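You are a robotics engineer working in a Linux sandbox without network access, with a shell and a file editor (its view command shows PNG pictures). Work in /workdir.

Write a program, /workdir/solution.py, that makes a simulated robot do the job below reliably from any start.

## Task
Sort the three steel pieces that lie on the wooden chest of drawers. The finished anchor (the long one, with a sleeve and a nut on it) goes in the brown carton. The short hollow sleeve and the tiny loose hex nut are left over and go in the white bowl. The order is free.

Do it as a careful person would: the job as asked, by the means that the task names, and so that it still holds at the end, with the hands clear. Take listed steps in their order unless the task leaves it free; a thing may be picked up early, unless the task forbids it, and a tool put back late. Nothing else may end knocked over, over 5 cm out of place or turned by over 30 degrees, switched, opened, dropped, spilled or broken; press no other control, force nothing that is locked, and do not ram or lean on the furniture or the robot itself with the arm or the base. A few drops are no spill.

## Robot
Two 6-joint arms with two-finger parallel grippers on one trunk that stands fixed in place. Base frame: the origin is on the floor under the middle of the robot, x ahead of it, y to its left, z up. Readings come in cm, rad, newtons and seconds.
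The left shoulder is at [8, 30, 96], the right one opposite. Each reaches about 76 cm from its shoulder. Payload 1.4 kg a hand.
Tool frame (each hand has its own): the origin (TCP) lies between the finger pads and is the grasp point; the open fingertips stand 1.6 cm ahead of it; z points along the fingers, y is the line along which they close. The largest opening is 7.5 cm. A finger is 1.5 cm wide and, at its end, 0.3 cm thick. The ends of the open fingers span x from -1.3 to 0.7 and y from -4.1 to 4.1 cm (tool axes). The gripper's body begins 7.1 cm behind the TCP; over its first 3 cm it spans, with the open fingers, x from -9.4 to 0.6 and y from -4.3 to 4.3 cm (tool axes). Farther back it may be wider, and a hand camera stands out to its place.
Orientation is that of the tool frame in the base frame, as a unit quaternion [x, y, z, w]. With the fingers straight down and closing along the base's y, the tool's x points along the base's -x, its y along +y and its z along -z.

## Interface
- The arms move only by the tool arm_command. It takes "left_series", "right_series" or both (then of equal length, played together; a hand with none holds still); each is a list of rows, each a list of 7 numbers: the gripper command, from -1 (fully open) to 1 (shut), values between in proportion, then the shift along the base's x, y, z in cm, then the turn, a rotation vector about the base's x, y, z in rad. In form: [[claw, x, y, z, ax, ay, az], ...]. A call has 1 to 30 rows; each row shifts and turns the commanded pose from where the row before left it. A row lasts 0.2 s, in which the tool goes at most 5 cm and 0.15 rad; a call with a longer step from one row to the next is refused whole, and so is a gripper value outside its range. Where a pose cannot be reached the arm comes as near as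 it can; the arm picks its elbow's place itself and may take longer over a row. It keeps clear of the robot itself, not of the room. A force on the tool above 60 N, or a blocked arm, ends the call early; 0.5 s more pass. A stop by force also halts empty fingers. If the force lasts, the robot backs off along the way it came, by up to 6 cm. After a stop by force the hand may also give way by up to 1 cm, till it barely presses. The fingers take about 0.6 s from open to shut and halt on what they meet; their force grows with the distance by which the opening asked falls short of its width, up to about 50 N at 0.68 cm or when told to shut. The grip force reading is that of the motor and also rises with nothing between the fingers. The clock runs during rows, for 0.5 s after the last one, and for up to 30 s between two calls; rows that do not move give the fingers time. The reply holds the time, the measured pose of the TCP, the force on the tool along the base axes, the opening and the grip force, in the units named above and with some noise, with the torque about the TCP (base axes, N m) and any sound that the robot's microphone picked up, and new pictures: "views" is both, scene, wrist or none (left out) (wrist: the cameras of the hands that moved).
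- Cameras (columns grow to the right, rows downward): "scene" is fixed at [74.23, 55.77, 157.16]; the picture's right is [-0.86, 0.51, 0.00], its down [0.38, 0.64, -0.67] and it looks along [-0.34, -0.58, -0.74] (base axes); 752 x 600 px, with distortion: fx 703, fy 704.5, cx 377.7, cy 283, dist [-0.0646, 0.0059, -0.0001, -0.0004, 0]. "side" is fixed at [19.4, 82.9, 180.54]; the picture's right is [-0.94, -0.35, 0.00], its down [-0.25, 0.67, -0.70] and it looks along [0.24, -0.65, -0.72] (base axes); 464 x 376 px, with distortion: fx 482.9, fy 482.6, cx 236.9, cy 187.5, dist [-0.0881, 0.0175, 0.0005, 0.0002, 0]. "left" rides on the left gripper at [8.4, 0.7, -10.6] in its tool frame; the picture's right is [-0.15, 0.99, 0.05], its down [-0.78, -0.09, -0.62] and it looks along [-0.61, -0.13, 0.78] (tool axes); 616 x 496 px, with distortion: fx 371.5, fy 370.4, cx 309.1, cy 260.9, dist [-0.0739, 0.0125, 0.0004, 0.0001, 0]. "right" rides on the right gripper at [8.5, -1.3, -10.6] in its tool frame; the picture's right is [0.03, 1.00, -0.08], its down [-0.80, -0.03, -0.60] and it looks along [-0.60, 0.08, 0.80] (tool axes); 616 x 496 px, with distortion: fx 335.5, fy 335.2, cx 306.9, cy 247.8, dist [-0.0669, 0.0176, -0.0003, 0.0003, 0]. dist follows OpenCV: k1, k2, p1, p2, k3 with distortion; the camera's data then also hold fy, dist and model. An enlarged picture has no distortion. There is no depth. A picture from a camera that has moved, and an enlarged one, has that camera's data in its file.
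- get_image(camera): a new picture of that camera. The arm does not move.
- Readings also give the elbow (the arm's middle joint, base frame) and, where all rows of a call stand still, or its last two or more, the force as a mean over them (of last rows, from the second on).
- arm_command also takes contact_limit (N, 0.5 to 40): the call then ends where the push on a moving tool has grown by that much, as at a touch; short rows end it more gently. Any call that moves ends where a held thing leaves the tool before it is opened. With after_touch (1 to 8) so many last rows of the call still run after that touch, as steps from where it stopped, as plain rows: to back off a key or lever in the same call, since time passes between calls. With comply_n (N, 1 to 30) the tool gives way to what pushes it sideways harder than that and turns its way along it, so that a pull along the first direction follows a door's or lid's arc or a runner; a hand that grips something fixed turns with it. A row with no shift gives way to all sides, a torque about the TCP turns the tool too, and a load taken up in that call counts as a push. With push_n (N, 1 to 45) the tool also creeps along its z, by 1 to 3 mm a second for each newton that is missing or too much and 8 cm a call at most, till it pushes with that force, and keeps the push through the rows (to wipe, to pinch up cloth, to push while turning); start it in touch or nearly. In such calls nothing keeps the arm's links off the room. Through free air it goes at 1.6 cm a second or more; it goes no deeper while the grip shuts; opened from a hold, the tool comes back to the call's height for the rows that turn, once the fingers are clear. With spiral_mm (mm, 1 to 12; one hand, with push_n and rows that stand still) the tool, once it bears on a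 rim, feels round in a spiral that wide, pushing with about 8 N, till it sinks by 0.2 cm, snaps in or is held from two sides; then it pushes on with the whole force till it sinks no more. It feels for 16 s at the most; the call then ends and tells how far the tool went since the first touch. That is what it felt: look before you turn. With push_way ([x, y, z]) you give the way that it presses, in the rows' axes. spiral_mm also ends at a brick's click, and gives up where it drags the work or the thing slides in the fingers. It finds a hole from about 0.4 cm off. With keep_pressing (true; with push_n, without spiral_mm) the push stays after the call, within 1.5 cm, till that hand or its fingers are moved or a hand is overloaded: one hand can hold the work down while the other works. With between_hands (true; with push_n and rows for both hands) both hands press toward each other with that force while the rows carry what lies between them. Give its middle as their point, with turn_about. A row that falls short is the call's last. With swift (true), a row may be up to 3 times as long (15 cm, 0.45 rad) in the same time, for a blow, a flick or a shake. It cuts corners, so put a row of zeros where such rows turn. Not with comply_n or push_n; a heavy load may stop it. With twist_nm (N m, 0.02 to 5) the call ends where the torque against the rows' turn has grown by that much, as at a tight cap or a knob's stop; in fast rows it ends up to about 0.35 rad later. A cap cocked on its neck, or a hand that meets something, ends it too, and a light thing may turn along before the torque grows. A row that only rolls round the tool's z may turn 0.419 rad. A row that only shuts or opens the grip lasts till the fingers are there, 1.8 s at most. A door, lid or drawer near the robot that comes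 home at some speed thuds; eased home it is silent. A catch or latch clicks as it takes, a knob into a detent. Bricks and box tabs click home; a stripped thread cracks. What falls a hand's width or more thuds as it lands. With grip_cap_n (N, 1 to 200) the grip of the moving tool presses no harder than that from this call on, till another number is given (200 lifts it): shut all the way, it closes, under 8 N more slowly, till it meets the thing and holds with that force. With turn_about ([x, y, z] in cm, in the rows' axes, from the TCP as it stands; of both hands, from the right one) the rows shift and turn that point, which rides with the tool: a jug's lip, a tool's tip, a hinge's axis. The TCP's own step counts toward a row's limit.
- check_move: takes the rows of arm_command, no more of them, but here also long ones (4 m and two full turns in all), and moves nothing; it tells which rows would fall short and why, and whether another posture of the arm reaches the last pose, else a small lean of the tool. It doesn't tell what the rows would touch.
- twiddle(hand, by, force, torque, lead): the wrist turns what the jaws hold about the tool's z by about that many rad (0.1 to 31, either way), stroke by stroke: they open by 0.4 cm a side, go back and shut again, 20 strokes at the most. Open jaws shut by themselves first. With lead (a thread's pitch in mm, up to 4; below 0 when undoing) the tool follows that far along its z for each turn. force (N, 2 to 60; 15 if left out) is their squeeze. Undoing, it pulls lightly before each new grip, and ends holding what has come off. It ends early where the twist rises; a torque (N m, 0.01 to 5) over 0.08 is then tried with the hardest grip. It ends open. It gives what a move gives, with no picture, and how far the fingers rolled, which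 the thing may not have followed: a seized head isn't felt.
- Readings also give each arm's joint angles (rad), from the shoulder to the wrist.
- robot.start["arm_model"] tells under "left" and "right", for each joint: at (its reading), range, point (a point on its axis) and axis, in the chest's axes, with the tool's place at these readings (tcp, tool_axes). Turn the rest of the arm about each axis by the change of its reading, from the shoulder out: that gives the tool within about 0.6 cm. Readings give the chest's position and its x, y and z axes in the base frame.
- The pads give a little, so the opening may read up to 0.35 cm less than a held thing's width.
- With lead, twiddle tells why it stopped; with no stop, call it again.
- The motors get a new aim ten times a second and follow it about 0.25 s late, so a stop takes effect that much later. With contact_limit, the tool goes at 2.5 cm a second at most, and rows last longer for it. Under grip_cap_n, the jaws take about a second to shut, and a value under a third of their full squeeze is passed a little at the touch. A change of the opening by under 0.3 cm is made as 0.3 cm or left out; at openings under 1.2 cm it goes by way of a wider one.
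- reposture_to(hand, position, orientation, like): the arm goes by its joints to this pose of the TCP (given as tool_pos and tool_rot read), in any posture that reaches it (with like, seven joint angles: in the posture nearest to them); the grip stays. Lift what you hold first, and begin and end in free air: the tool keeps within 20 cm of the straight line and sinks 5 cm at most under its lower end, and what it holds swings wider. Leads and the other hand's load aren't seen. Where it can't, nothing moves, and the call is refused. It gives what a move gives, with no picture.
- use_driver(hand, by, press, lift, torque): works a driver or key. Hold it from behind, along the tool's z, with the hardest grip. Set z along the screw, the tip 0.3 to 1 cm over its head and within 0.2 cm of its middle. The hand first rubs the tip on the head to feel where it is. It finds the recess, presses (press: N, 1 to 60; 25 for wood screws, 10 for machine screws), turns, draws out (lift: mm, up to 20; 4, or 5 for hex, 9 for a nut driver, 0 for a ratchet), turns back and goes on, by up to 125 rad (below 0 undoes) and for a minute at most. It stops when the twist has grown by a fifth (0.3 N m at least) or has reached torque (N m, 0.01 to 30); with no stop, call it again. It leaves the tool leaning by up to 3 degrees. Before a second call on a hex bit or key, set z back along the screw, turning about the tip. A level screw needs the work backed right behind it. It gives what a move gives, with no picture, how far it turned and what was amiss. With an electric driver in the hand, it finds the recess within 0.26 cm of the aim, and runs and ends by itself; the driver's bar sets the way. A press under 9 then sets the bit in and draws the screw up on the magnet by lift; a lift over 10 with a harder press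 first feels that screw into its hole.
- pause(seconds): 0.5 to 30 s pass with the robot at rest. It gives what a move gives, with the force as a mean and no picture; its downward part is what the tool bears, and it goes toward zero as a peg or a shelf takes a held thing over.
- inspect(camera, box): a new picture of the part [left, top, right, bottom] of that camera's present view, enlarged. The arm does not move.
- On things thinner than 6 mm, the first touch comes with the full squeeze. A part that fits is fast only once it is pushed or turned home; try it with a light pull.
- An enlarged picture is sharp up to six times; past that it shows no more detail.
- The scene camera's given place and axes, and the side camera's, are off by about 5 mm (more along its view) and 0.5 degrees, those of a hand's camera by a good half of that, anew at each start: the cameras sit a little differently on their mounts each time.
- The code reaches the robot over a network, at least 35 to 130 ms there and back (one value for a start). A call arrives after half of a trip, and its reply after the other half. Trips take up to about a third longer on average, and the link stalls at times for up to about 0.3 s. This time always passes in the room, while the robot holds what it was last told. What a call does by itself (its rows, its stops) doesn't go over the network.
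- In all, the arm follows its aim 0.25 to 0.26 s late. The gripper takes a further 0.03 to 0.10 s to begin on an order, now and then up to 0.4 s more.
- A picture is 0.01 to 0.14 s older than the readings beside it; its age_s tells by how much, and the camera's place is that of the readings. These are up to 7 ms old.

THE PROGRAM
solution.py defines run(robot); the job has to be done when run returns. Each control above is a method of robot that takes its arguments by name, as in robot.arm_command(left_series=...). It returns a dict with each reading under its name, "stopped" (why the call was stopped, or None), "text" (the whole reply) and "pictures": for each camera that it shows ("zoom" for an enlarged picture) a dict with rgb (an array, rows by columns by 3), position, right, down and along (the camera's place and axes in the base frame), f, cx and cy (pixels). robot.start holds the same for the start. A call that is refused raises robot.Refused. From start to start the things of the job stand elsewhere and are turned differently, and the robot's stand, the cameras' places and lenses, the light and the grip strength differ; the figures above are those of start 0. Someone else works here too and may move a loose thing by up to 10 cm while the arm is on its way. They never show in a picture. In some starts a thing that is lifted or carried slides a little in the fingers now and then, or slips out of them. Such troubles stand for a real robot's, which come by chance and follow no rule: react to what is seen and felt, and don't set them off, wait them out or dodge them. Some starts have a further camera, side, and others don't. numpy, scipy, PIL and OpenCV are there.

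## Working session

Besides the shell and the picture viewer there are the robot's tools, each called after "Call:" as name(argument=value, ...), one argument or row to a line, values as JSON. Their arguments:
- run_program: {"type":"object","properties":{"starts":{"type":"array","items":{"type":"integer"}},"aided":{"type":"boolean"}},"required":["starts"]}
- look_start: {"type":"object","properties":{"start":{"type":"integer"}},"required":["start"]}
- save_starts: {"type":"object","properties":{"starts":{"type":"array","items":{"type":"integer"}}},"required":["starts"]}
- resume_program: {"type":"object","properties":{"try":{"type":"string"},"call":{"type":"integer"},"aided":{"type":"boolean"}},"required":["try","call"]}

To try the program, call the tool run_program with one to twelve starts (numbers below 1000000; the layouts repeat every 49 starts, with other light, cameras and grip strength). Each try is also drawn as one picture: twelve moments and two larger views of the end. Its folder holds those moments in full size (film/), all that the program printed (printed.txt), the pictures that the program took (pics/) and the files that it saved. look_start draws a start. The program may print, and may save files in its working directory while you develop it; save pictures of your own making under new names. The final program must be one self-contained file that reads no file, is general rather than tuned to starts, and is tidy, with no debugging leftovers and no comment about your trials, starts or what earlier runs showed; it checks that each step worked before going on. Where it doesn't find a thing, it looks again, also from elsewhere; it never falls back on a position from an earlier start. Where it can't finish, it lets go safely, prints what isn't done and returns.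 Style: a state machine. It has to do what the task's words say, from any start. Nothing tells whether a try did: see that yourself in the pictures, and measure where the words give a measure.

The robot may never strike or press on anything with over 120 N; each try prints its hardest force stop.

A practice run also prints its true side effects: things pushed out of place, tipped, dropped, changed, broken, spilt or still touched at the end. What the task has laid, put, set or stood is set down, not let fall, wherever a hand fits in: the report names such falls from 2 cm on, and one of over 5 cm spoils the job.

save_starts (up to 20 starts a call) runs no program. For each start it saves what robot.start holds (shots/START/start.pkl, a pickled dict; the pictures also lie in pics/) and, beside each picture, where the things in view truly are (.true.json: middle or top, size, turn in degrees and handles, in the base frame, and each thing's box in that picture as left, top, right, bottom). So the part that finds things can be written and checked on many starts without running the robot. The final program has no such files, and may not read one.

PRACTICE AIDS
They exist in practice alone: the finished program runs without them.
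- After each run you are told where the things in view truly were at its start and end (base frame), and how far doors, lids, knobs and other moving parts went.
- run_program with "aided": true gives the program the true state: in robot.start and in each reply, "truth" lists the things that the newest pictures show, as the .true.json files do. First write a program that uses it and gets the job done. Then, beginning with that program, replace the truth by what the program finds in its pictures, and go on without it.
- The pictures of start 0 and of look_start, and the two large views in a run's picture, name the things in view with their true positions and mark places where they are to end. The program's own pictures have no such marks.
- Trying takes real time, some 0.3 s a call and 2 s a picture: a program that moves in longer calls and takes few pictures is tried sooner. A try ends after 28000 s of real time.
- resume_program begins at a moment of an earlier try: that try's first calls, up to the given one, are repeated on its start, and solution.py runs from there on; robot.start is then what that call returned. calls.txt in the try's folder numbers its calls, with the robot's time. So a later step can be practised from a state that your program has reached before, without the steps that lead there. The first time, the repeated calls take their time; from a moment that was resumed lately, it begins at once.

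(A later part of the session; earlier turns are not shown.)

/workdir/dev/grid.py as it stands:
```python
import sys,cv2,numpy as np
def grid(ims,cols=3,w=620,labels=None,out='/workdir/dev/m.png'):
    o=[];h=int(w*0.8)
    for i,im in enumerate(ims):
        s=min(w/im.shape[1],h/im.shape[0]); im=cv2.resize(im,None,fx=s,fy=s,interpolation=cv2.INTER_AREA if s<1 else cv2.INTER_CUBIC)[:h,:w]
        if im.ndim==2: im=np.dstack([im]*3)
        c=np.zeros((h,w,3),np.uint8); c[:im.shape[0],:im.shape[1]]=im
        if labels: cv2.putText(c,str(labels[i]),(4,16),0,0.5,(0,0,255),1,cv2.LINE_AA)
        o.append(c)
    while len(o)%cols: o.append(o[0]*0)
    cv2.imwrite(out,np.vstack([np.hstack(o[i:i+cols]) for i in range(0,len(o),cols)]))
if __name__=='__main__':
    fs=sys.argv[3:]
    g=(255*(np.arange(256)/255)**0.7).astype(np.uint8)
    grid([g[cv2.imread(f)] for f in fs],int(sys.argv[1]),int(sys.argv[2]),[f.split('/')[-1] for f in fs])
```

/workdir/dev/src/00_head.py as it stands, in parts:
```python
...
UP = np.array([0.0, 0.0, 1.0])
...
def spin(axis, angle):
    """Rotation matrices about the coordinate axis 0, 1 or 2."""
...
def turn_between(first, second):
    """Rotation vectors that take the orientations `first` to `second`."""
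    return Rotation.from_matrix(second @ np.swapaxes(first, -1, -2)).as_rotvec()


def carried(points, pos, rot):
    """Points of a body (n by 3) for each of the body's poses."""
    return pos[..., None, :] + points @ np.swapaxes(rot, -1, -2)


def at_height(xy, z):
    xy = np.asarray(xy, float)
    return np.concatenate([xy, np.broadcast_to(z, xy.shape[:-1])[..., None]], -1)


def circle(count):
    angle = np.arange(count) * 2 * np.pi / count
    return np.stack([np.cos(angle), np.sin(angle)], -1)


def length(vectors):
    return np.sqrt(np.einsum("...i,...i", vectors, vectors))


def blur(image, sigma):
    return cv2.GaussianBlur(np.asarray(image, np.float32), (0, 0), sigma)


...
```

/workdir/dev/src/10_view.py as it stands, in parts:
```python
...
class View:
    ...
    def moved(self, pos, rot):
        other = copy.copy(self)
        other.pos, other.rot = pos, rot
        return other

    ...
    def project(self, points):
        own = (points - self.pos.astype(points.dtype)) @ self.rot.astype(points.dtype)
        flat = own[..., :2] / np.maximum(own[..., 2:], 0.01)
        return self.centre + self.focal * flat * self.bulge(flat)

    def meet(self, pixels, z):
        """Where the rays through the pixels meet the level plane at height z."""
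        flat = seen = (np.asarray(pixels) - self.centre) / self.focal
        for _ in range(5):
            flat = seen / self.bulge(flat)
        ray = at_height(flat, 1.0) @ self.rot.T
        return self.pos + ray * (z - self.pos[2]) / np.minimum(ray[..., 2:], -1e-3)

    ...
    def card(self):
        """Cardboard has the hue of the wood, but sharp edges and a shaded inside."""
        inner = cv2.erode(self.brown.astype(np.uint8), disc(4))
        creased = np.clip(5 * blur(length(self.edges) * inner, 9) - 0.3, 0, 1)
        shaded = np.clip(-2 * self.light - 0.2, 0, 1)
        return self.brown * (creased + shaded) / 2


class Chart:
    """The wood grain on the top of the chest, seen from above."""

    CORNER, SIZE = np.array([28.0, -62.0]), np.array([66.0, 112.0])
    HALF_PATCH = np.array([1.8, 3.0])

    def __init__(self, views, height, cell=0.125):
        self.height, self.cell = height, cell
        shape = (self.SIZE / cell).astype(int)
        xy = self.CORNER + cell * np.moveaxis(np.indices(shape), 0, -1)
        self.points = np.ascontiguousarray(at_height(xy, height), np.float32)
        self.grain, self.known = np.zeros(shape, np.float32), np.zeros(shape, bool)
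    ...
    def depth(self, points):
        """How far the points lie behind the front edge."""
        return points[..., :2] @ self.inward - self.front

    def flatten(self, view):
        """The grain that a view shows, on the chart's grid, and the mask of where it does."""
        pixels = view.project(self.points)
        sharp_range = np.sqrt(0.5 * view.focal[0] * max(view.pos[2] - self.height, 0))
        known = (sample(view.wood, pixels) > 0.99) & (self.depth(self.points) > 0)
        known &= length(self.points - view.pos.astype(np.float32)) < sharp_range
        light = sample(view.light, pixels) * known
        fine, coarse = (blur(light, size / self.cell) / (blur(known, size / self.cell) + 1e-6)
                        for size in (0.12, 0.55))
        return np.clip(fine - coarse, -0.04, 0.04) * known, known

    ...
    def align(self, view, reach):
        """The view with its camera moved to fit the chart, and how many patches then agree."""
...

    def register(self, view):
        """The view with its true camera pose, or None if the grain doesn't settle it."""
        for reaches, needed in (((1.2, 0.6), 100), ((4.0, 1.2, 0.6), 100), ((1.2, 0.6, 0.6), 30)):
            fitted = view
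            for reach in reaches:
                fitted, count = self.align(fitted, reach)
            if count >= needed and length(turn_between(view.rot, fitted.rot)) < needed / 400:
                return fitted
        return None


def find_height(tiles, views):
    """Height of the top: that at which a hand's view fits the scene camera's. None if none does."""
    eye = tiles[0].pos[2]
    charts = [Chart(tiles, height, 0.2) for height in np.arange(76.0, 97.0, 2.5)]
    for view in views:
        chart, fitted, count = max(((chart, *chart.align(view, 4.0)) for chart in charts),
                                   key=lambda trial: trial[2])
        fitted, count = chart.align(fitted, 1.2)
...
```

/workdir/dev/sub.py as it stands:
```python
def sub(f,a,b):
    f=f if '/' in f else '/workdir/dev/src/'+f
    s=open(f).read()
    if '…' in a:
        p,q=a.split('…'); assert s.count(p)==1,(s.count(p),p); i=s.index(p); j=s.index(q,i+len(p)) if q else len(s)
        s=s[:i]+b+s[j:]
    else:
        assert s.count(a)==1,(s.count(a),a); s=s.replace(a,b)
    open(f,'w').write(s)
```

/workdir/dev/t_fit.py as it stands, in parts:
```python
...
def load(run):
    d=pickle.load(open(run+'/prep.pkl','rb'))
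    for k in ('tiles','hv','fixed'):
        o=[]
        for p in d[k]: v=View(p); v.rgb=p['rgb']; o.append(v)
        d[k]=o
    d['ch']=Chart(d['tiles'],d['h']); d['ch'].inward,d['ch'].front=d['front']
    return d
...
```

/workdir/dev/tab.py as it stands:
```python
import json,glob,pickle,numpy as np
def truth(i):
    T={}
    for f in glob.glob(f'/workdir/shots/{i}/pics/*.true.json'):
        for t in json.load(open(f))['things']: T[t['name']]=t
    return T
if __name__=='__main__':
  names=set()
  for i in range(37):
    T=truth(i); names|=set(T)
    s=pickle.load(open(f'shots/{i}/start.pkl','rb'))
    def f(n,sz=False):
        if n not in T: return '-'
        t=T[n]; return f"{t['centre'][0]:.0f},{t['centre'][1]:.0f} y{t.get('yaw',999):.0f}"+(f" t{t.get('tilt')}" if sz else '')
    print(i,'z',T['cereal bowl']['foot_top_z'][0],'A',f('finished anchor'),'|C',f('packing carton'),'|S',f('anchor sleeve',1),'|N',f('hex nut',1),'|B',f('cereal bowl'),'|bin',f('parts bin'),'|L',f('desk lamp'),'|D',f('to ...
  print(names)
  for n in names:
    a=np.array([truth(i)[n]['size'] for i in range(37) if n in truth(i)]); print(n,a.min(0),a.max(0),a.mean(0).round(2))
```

View /workdir/dev/m.png

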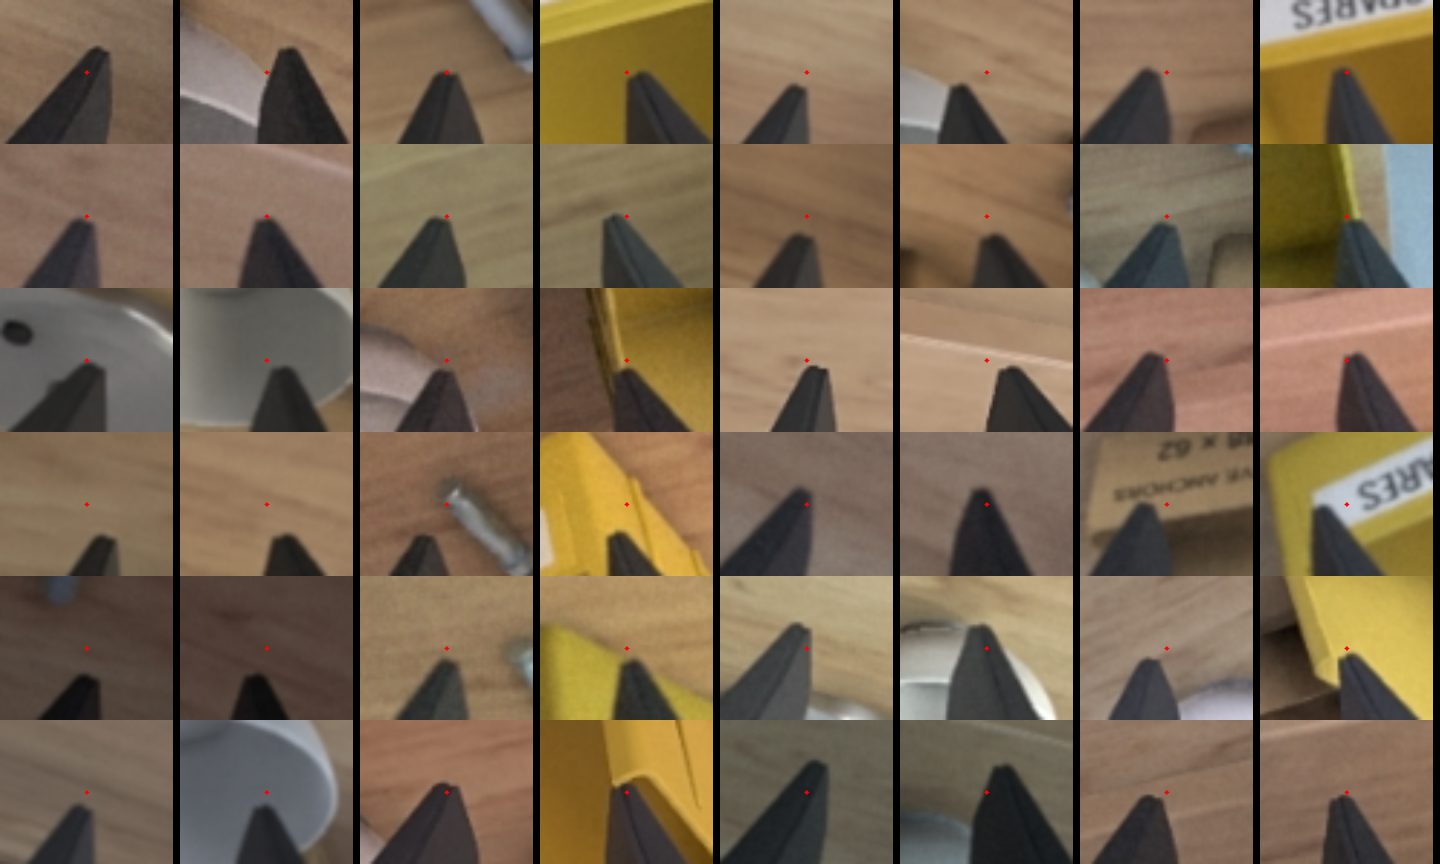

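```bash
cd /workdir/dev; df -h /workdir | tail -1; cat > e1.py <<'E'
from sub import sub
sub('10_view.py','''        return self.brown * (creased + shaded) / 2
''','''        return self.brown * (creased + shaded) / 2

    @cached_property
    def blobs(self):
        """Outlines of the patches that are greyer than the wood or card all round them."""
        chill = blur(self.warmth * self.wood, 10) / (blur(self.wood, 10) + 1e-3) - self.warmth
        count, labels, boxes, _ = cv2.connectedComponentsWithStats((chill > 0.17).astype(np.uint8))
        outlines = []
        for label in np.flatnonzero((boxes[:, 4] > 20) & (boxes[:, 4] < 8000)):
            patch = labels == label
            if chill[patch].max() > 0.3 and patch[1:-1, 1:-1].sum() == boxes[label, 4]:
                outlines.append(cv2.convexHull(cv2.findNonZero(patch.astype(np.uint8)))[:, 0])
        return outlines
''')
sub('10_view.py','    def register(self, view):…def find_height','''    def register(self, view):
        """The view with its true camera pose, or None if the grain doesn't settle it."""
        trials = [(view, (1.2, 0.6)), (view, (4.0, 1.2))]
        trials += [(view.moved(view.pos, spin(axis, angle) @ view.rot), (4.0, 1.2))
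                   for axis in (1, 0, 2) for angle in (-0.06, 0.06)]
        best, most = None, 0
        for fitted, reaches in trials:
            for reach in reaches + (0.6,):
                fitted, count = self.align(fitted, reach)
            surplus = count - 25 - 300 * length(turn_between(view.rot, fitted.rot))
            if surplus > most:
                best, most = fitted, surplus
            if most > 30:
                break
        return best


''')
E
python e1.py
cat > src/25_pieces.py <<'E'
# ---------------------------------------------------------------------------------------------
# The steel pieces
# ---------------------------------------------------------------------------------------------

Form = namedtuple("Form", "name half_length radius upright likelihood")
FORMS = (Form("anchor", 3.1, 0.66, False, 1.0),
         Form("sleeve", 2.12, 0.58, False, 1.0), Form("sleeve", 2.12, 0.58, True, 0.6),
         Form("nut", 0.3, 0.68, True, 1.0), Form("nut", 0.3, 0.68, False, 0.7))


class Piece:
    """A steel piece on the top, as a cylinder. Its state is x, y, yaw and scale."""

    DIRECTIONS = circle(16).T

    def __init__(self, form, floor, view, blob):
        self.form, self.floor, self.support = form, floor, 0.0
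        rims = np.concatenate([at_height(form.radius * circle(16), end * form.half_length)
                               for end in (-1, 1)])
        self.rims = rims if form.upright else rims[:, ::-1]
        self.rest = self.rims[:, 2].max()
        shadow = view.meet(blob, floor + self.rest)[:, :2]
        middle, sides, angle = cv2.minAreaRect(shadow.astype(np.float32))
        self.state = np.array([*middle, np.radians(angle + 90 * (sides[0] < sides[1])), 1.0])

    @property
    def centre(self):
        return at_height(self.state[:2], self.floor + self.rest * self.state[3])

    @property
    def axis(self):
        return UP if self.form.upright else spin(2, self.state[2])[:, 0]

    @property
    def size(self):
        """Half the length, and the radius."""
        return self.state[3] * np.array([self.form.half_length, self.form.radius])

    def distance(self, points):
        along = (points - self.centre) @ self.axis
        across = length(points - self.centre - along[..., None] * self.axis)
        return box_distance(np.stack([along, across], -1), self.size)

    def misfit(self, state, view, blob):
        """How far the outline overshoots the blob in each direction, in standard errors."""
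        pos = at_height(state[:2], self.floor + self.rest * state[3])
        outline = view.project(carried(self.rims * state[3], pos, spin(2, state[2])))
        error = 1 + 0.07 * view.focal[0] / length(pos - view.pos)
        return ((outline @ self.DIRECTIONS).max(0) - (blob @ self.DIRECTIONS).max(0) + 0.5) / error

    def mismatch(self, view, blob):
        return np.mean(self.misfit(self.state, view, blob) ** 2)

    def fit(self, views):
        """Fits the piece to the nearest blob of each view that has one near."""
        pairs = [(view, min(view.blobs, key=lambda blob: self.mismatch(view, blob)))
                 for view in views if view.blobs]
        pairs = [pair for pair in pairs if self.mismatch(*pair) < 12]
        if not pairs:
            return

        def misfits(state):
            return np.concatenate([[20 * (state[3] - 1)]] + [self.misfit(state, *p) for p in pairs])

        limits = [-np.inf] * 3 + [0.84], [np.inf] * 3 + [1.16]
        self.state = least_squares(misfits, self.state, bounds=limits, loss="soft_l1", ftol=1e-3).x
        self.support = self.form.likelihood * sum(1 / (1 + self.mismatch(*p)) for p in pairs)


def sight_pieces(views, chart):
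    """The pieces that the views show at the level of the top, by name."""
    guesses = []
    for view in views:
        for guess in (Piece(form, chart.height, view, b) for b in view.blobs for form in FORMS):
            tried = any(other.form == guess.form and length(other.centre - guess.centre) < 0.4
                        for other in guesses)
            if chart.covers(guess.centre) and not tried:
                guess.fit(views)
                guesses.append(guess)
    accepted = []
    for guess in sorted(guesses, key=lambda guess: -guess.support):
        if guess.support > 0.3 and all(other.distance(guess.centre) > 0.4 for other in accepted):
            accepted.append(guess)
    return {piece.form.name: piece for piece in reversed(accepted)}, accepted, guesses


E
cat > e2.py <<'E'
from sub import sub
sub('00_head.py','def blur(image','''def box_distance(points, half_sides):
    """Signed distance from a box round the origin."""
    over = abs(points) - half_sides
    return length(over.clip(0)) + np.minimum(over.max(-1), 0)


def blur(image''')
sub('10_view.py','    def flatten(self','''    def covers(self, point):
        """Whether the point lies over the top, with charted wood close by."""
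        i, j = ((point[:2] - self.CORNER - 3) / self.cell).astype(int)
        span = int(6 / self.cell)
        return self.depth(point) > -0.5 and min(i, j) >= 0 and self.known[i:i + span, j:j + span].any()

    def flatten(self''')
E
python e2.py
(python t_vis.py 0 > o0.txt & python t_vis.py 1 > o1.txt; wait; cat o0.txt o1.txt)
```

```text
/dev/vda        252G  2.2G   79G   3% /
_start1 h 91.8 -0.46 [2.6, 2.7, 5.0, 4.6] yaw -4.0 -2.8 depth [8.0, 6.6] 1.4 5.8
start18 h 93.3 -0.17 [4.3, 4.0, 1.9, 1.6] yaw 1.0 1.3 depth [8.7, 7.0] 1.4 5.5
start23 h 81.5 1.53 [3.9, 4.2, 2.2, 2.2] yaw 2.0 2.3 depth [8.2, 6.2] 1.3 4.7
start30 h 91.5 0.44 [1.3, 1.8, 0.6, 0.9] yaw -3.0 -2.1 depth [8.3, 7.2] 1.4 3.7
start36 h 92.1 0.48 [2.8, 2.7, 3.0, 3.1] yaw -5.0 -4.4 depth [10.1, 8.6] 1.5 4.9
_start5 h 84.0 0.34 [2.4, 2.3, 1.8, 1.9] yaw -3.0 -3.4 depth [10.9, 8.7] 1.3 4.7
start17 h 88.5 -1.52 [1.5, 1.9, 5.3, 5.2] yaw -6.0 -5.2 depth [9.0, 7.3] 1.5 6.1
start19 h 78.9 0.77 [6.2, 5.8, 5.4, 5.5] yaw -7.0 -5.9 depth [7.3, 5.9] 1.1 4.4
start25 h 91.7 0.85 [2.6, 2.3, 5.0, 5.1] yaw -2.0 -2.0 depth [9.6, 7.6] 1.4 7.7
start31 h 89.8 -0.36 [2.9, 2.6, 1.3, 0.9] yaw 3.0 2.4 depth [8.7, 6.6] 1.4 6.0
start49 h 83.2 -0.16 [3.5, 2.8, 2.2, 1.9] yaw 6.0 6.4 depth [8.2, 6.3] 1.2 4.7
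_start7 h 92.4 0.15 [6.2, 6.4, 2.9, 3.1] yaw 4.0 2.9 depth [10.9, 8.5] 1.4 5.7
```

```bash
cd /workdir/dev; cat > t_pc.py <<'E'
from t_fit import *
for run in sorted(glob.glob('/workdir/runs/005_*'))[int(sys.argv[1])::2]:
    d=load(run); T=d['T']; ch=d['ch']
    for v in d['hv']: ch.add(v)
    for views in ([d['fixed'][0],d['hv'][1],d['hv'][3]],[d['fixed'][0]]):
        t=time.time(); P,acc,G=sight_pieces(views,ch)
        print(run[-7:],len(views),len(G),f'{time.time()-t:.1f}s',*[f"{p.form.name}{'^'*p.form.upright} {p.support:.2f} {(p.centre-T[dict(anchor='finished anchor',sleeve='anchor sleeve',nut='hex nut')[p.form.name]]['centre'])[:2].round(1)} s{p.state[3]:.2f} |" for p in acc])
    ims=[]
    for v in [d['fixed'][0],d['hv'][1],d['hv'][3]]:
        im=v.rgb[:,:,::-1].copy(); cv2.polylines(im,v.blobs,True,(0,0,255)); ims.append(im)
    grid(ims,3,616,out=run+'/pc.png')
E
(python t_pc.py 0 > o0.txt 2>&1 & python t_pc.py 1 > o1.txt 2>&1; wait; cat o0.txt o1.txt)
```

```text
_start1 3 27 0.1s anchor 1.88 [0.6 1.1] s0.98 | nut^ 1.78 [0.4 0.7] s1.01 | sleeve 0.93 [0.3 0.6] s1.01 | sleeve^ 0.50 [-1.3  0.7] s0.98 |
_start1 1 15 0.0s nut^ 0.98 [0.3 0.8] s1.00 | anchor 0.74 [0.5 1.2] s0.98 |
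start18 3 34 0.2s nut^ 2.63 [0.7 1. ] s1.02 | sleeve 2.57 [0.8 1. ] s1.02 | anchor 1.94 [0.6 1.2] s0.98 |
start18 1 20 0.0s nut^ 0.96 [0.7 1.1] s1.00 | sleeve 0.89 [0.8 1. ] s1.01 | anchor 0.83 [0.6 1.3] s0.96 |
start23 3 29 0.1s sleeve 2.58 [0.1 1.1] s0.87 | nut^ 2.51 [0.2 1. ] s0.89 | anchor 2.10 [0.2 0.2] s0.84 |
start23 1 15 0.0s nut^ 0.89 [0.1 0.9] s0.94 | sleeve 0.87 [0.2 1. ] s0.89 | anchor 0.76 [0.  0.2] s0.85 |
start30 3 35 0.2s nut^ 2.49 [ 0.2 -0.8] s0.99 | sleeve 1.63 [ 0.1 -0.7] s0.99 | anchor 1.46 [ 0.4 -1. ] s0.95 |
start30 1 20 0.0s nut^ 0.96 [ 0.3 -0.9] s0.98 | sleeve 0.91 [ 0.3 -1. ] s0.98 |
start36 3 47 0.2s nut^ 2.65 [-1.1 -0.8] s1.00 | sleeve 2.33 [-1.2 -0.7] s0.99 | anchor 1.73 [-0.8 -1. ] s0.97 | sleeve^ 0.42 [-2.9 -0.4] s0.89 |
start36 1 20 0.0s nut^ 0.97 [-1.1 -0.8] s1.02 | sleeve 0.91 [-1.2 -0.8] s0.99 | anchor 0.71 [-0.9 -1. ] s0.99 |
_start5 3 40 0.1s anchor 2.27 [-1.1  0.3] s0.88 | nut^ 1.81 [-1.4  0.4] s0.95 | sleeve 1.71 [-1.6  0.4] s0.92 | sleeve^ 0.42 [-3.   0.4] s0.96 |
_start5 1 25 0.0s nut^ 0.92 [-1.4  0.3] s0.97 | sleeve 0.89 [-1.5  0.2] s0.92 | anchor 0.80 [-1.1  0.3] s0.90 |
start17 3 36 0.2s nut^ 2.60 [ 0.3 -3. ] s1.02 | anchor 1.85 [ 0.4 -1.9] s0.98 | sleeve 1.72 [ 0.3 -3.4] s1.01 |
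start17 1 20 0.0s nut^ 0.97 [ 0.3 -3.1] s1.01 | sleeve 0.92 [ 0.3 -3.6] s1.00 | anchor 0.58 [ 0.3 -2.1] s0.98 |
start19 3 40 0.2s nut^ 2.56 [1.2 1.2] s0.90 | sleeve 2.51 [1.1 1.2] s0.86 | anchor 2.21 [0.8 0.7] s0.84 | sleeve^ 0.43 [-0.2  1.5] s0.98 |
start19 1 20 0.0s sleeve 0.88 [1.1 1.1] s0.85 | nut^ 0.85 [1.1 1.1] s0.92 | anchor 0.74 [0.7 0.6] s0.84 |
start25 3 28 0.1s anchor 1.73 [-0.6  0.9] s0.95 | nut^ 1.67 [-0.8  1.4] s0.98 | sleeve 1.63 [-0.9  1.6] s0.98 |
start25 1 15 0.0s nut^ 0.96 [-0.8  1.3] s0.99 | sleeve 0.84 [-0.9  1.5] s0.98 | anchor 0.69 [-0.8  0.8] s0.98 |
start31 3 40 0.2s nut^ 2.59 [-0.3  0.2] s0.99 | sleeve 2.50 [-0.2  0.2] s0.98 | sleeve 0.96 [-6.  39.4] s0.84 |
start31 1 15 0.0s nut^ 0.96 [-0.3  0. ] s1.00 | sleeve 0.92 [-0.2  0. ] s0.99 | sleeve 0.70 [-6.  39.2] s0.84 |
start49 3 41 0.2s nut^ 2.58 [ 0.6 -0. ] s0.92 | sleeve 2.54 [ 0.7 -0.1] s0.90 | anchor 1.58 [ 0.8 -0. ] s0.88 |
start49 1 20 0.0s nut^ 0.92 [ 0.6 -0.1] s0.96 | sleeve 0.87 [ 0.6 -0.2] s0.91 | nut^ 0.67 [-1.8 33.4] s0.88 | sleeve 0.49 [-4.2 36.2] s0.84 |
_start7 3 42 0.2s nut^ 2.61 [-1.3 -0.6] s1.00 | sleeve 2.54 [-1.3 -0.6] s0.99 | anchor 2.25 [-1.3 -1. ] s0.96 |
_start7 1 25 0.0s nut^ 0.95 [-1.3 -0.6] s1.00 | sleeve 0.87 [-1.3 -0.6] s1.00 | anchor 0.79 [-1.3 -0.9] s0.98 |
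```

```bash
cd /workdir/dev; cat > t_pc2.py <<'E'
from t_fit import *
ims=[]
for s in (31,49,30,36,17,19):
    d=load(f'/workdir/runs/005_start{s}'); T=d['T']
    for v in [d['fixed'][0],d['tiles'][1],d['hv'][1],d['hv'][3]]:
        c=v.project(np.array(T['finished anchor']['centre'])).astype(int); k=int(5*v.focal[0]/length(v.pos-T['finished anchor']['centre']))
        chill = blur(v.warmth * v.wood, 10) / (blur(v.wood, 10) + 1e-3) - v.warmth
        for im in (v.rgb[:,:,::-1],cv2.applyColorMap((chill*400).clip(0,255).astype(np.uint8),cv2.COLORMAP_TURBO)):
            ims.append(cv2.getRectSubPix(np.ascontiguousarray(im),(int(2.5*k),2*k),tuple(map(float,c))))
grid(ims,8,230)
E
python t_pc2.py
```

```text
(no output)
```

View /workdir/dev/m.png

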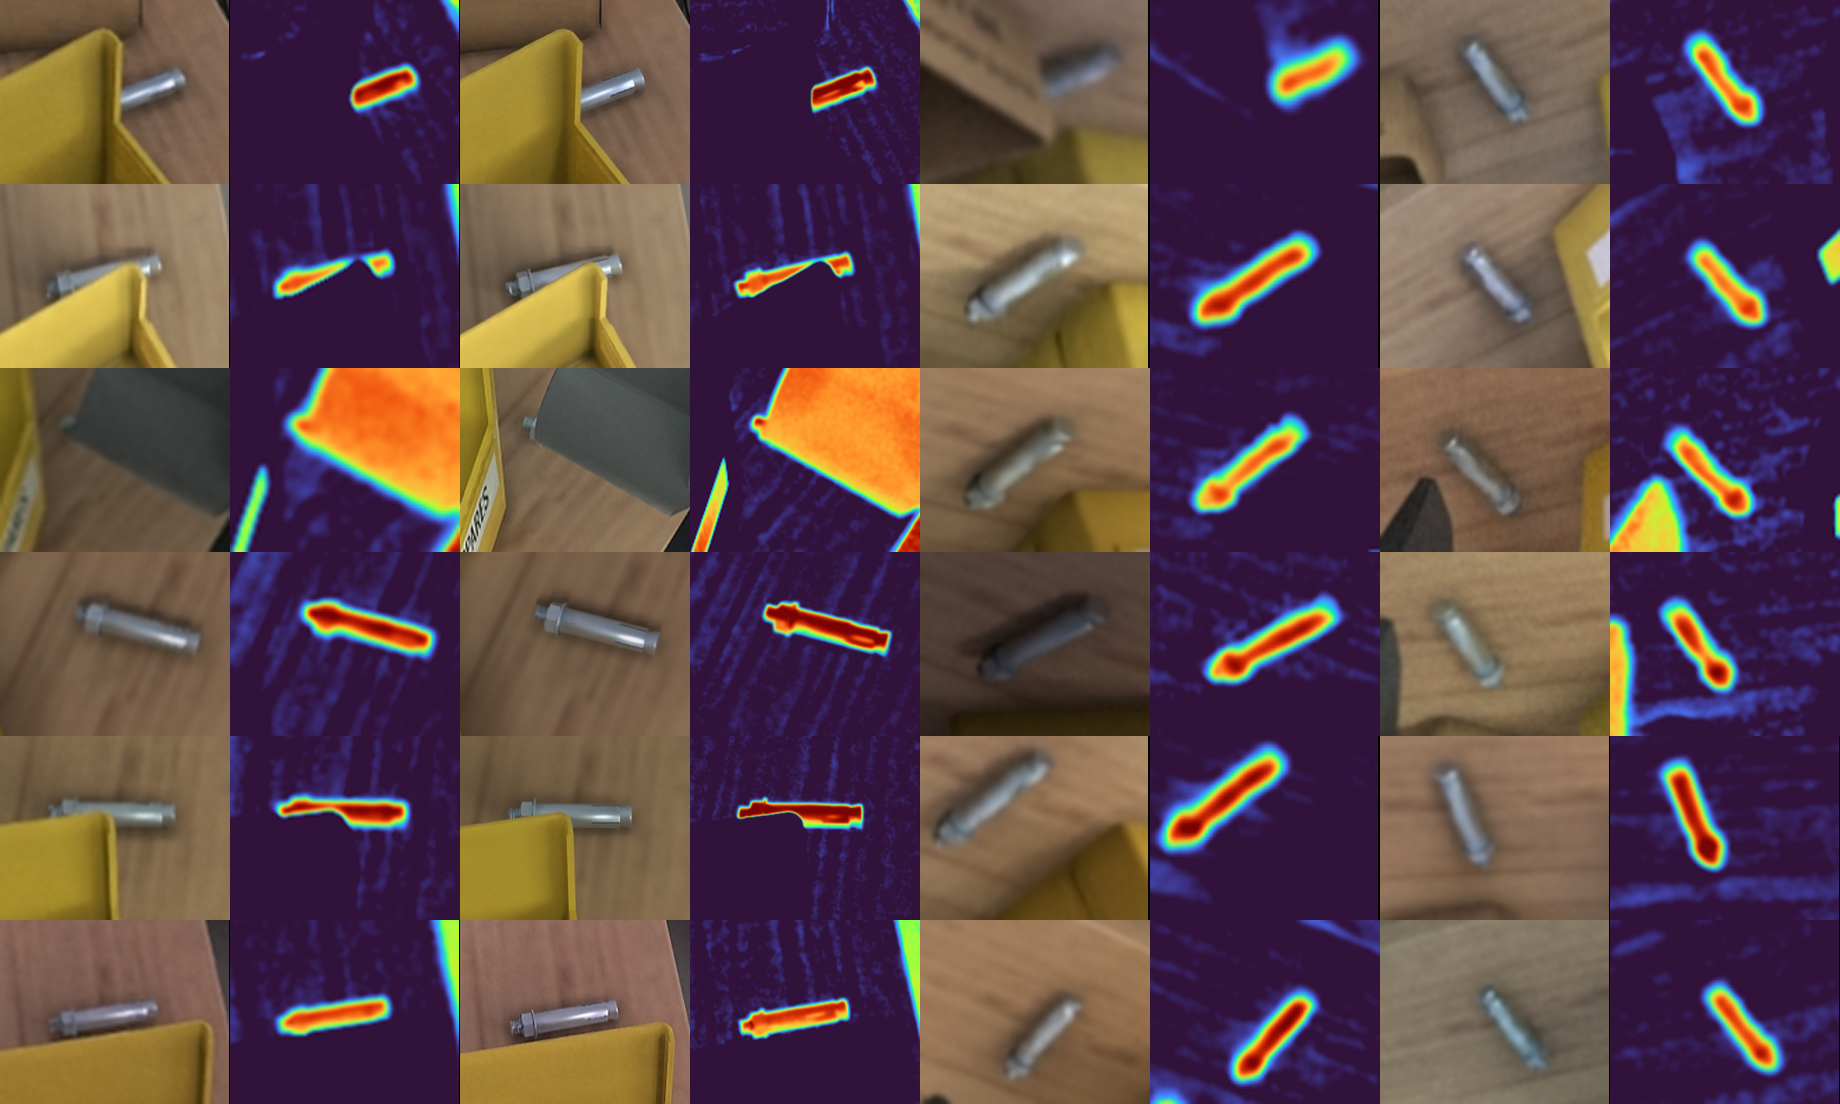

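```bash
cd /workdir/dev; python - <<'E'
from tab import truth
import numpy as np
np.set_printoptions(suppress=True,linewidth=200,precision=2)
TT=[truth(i) for i in range(37)]
for n in ('finished anchor','anchor sleeve','hex nut','cereal bowl','packing carton','parts bin','desk lamp'):
    a=np.array([np.array(T[n]['size'])*86/T['cereal bowl']['foot_top_z'][0] for T in TT if n in T]); b=np.array([T[n]['size'] for T in TT if n in T])
    print(n,a.mean(0),a.min(0),a.max(0),'sd%',100*a.std(0)/a.mean(0),'raw',100*b.std(0)/b.mean(0))
print([round(T['desk lamp']['yaw']-T['anchor sleeve']['yaw']) for T in TT if 'desk lamp' in T])
print(TT[0]['finished anchor'],TT[0]['desk lamp'])
E
```

```text
finished anchor [1.6  1.6  6.26] [1.55 1.55 6.15] [1.66 1.66 6.34] sd% [2.07 2.07 0.7 ] raw [5.55 5.55 5.16]
anchor sleeve [1.15 1.15 4.2 ] [1.11 1.11 4.12] [1.2  1.2  4.26] sd% [1.78 1.78 0.93] raw [4.77 4.77 5.01]
hex nut [1.47 1.27 0.6 ] [1.43 1.23 0.55] [1.53 1.32 0.65] sd% [1.75 2.33 5.16] raw [5.84 6.75 0.  ]
cereal bowl [14.95 14.72  6.84] [13.85 13.59  6.31] [16.31 16.02  7.38] sd% [5.06 5.06 4.19] raw [7.91 7.85 6.35]
packing carton [11.55  8.67  5.29] [11.03  8.27  5.06] [12.    9.    5.53] sd% [2.32 2.33 2.37] raw [5.76 5.85 5.8 ]
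parts bin [14.82 23.55 12.47] [13.83 21.97 11.52] [16.27 25.4  13.51] sd% [4.88 4.49 4.98] raw [5.57 4.74 6.49]
desk lamp [16.99 37.34 45.55] [16.78 36.9  45.03] [17.18 37.75 46.07] sd% [0.57 0.55 0.54] raw [4.64 4.63 4.63]
[-20, -20, -20, -20, -20, -20, -20, -20, -20, -20, -20, -20, -20, -20, -20, -20, -20, -20, -20, -20, -20, -20, -20, -20, -20, -20, -20, -20]
{'name': 'finished anchor', 'centre': [50.0, 23.0, 83.8], 'size': [1.6, 1.6, 6.1], 'yaw': -84.0, 'tilt': 88, 'foot_top_z': [82.7, 85.0], 'box': [253, 392, 295, 441]} {'name': 'desk lamp', 'centre': [75.1, -22.1, 105.3], 'size': [16.5, 36.2, 44.2], 'yaw': -104.0, 'tilt': 0, 'foot_top_z': [83.2, 127.4], 'box': [-13, 506, 34, 525]}
```

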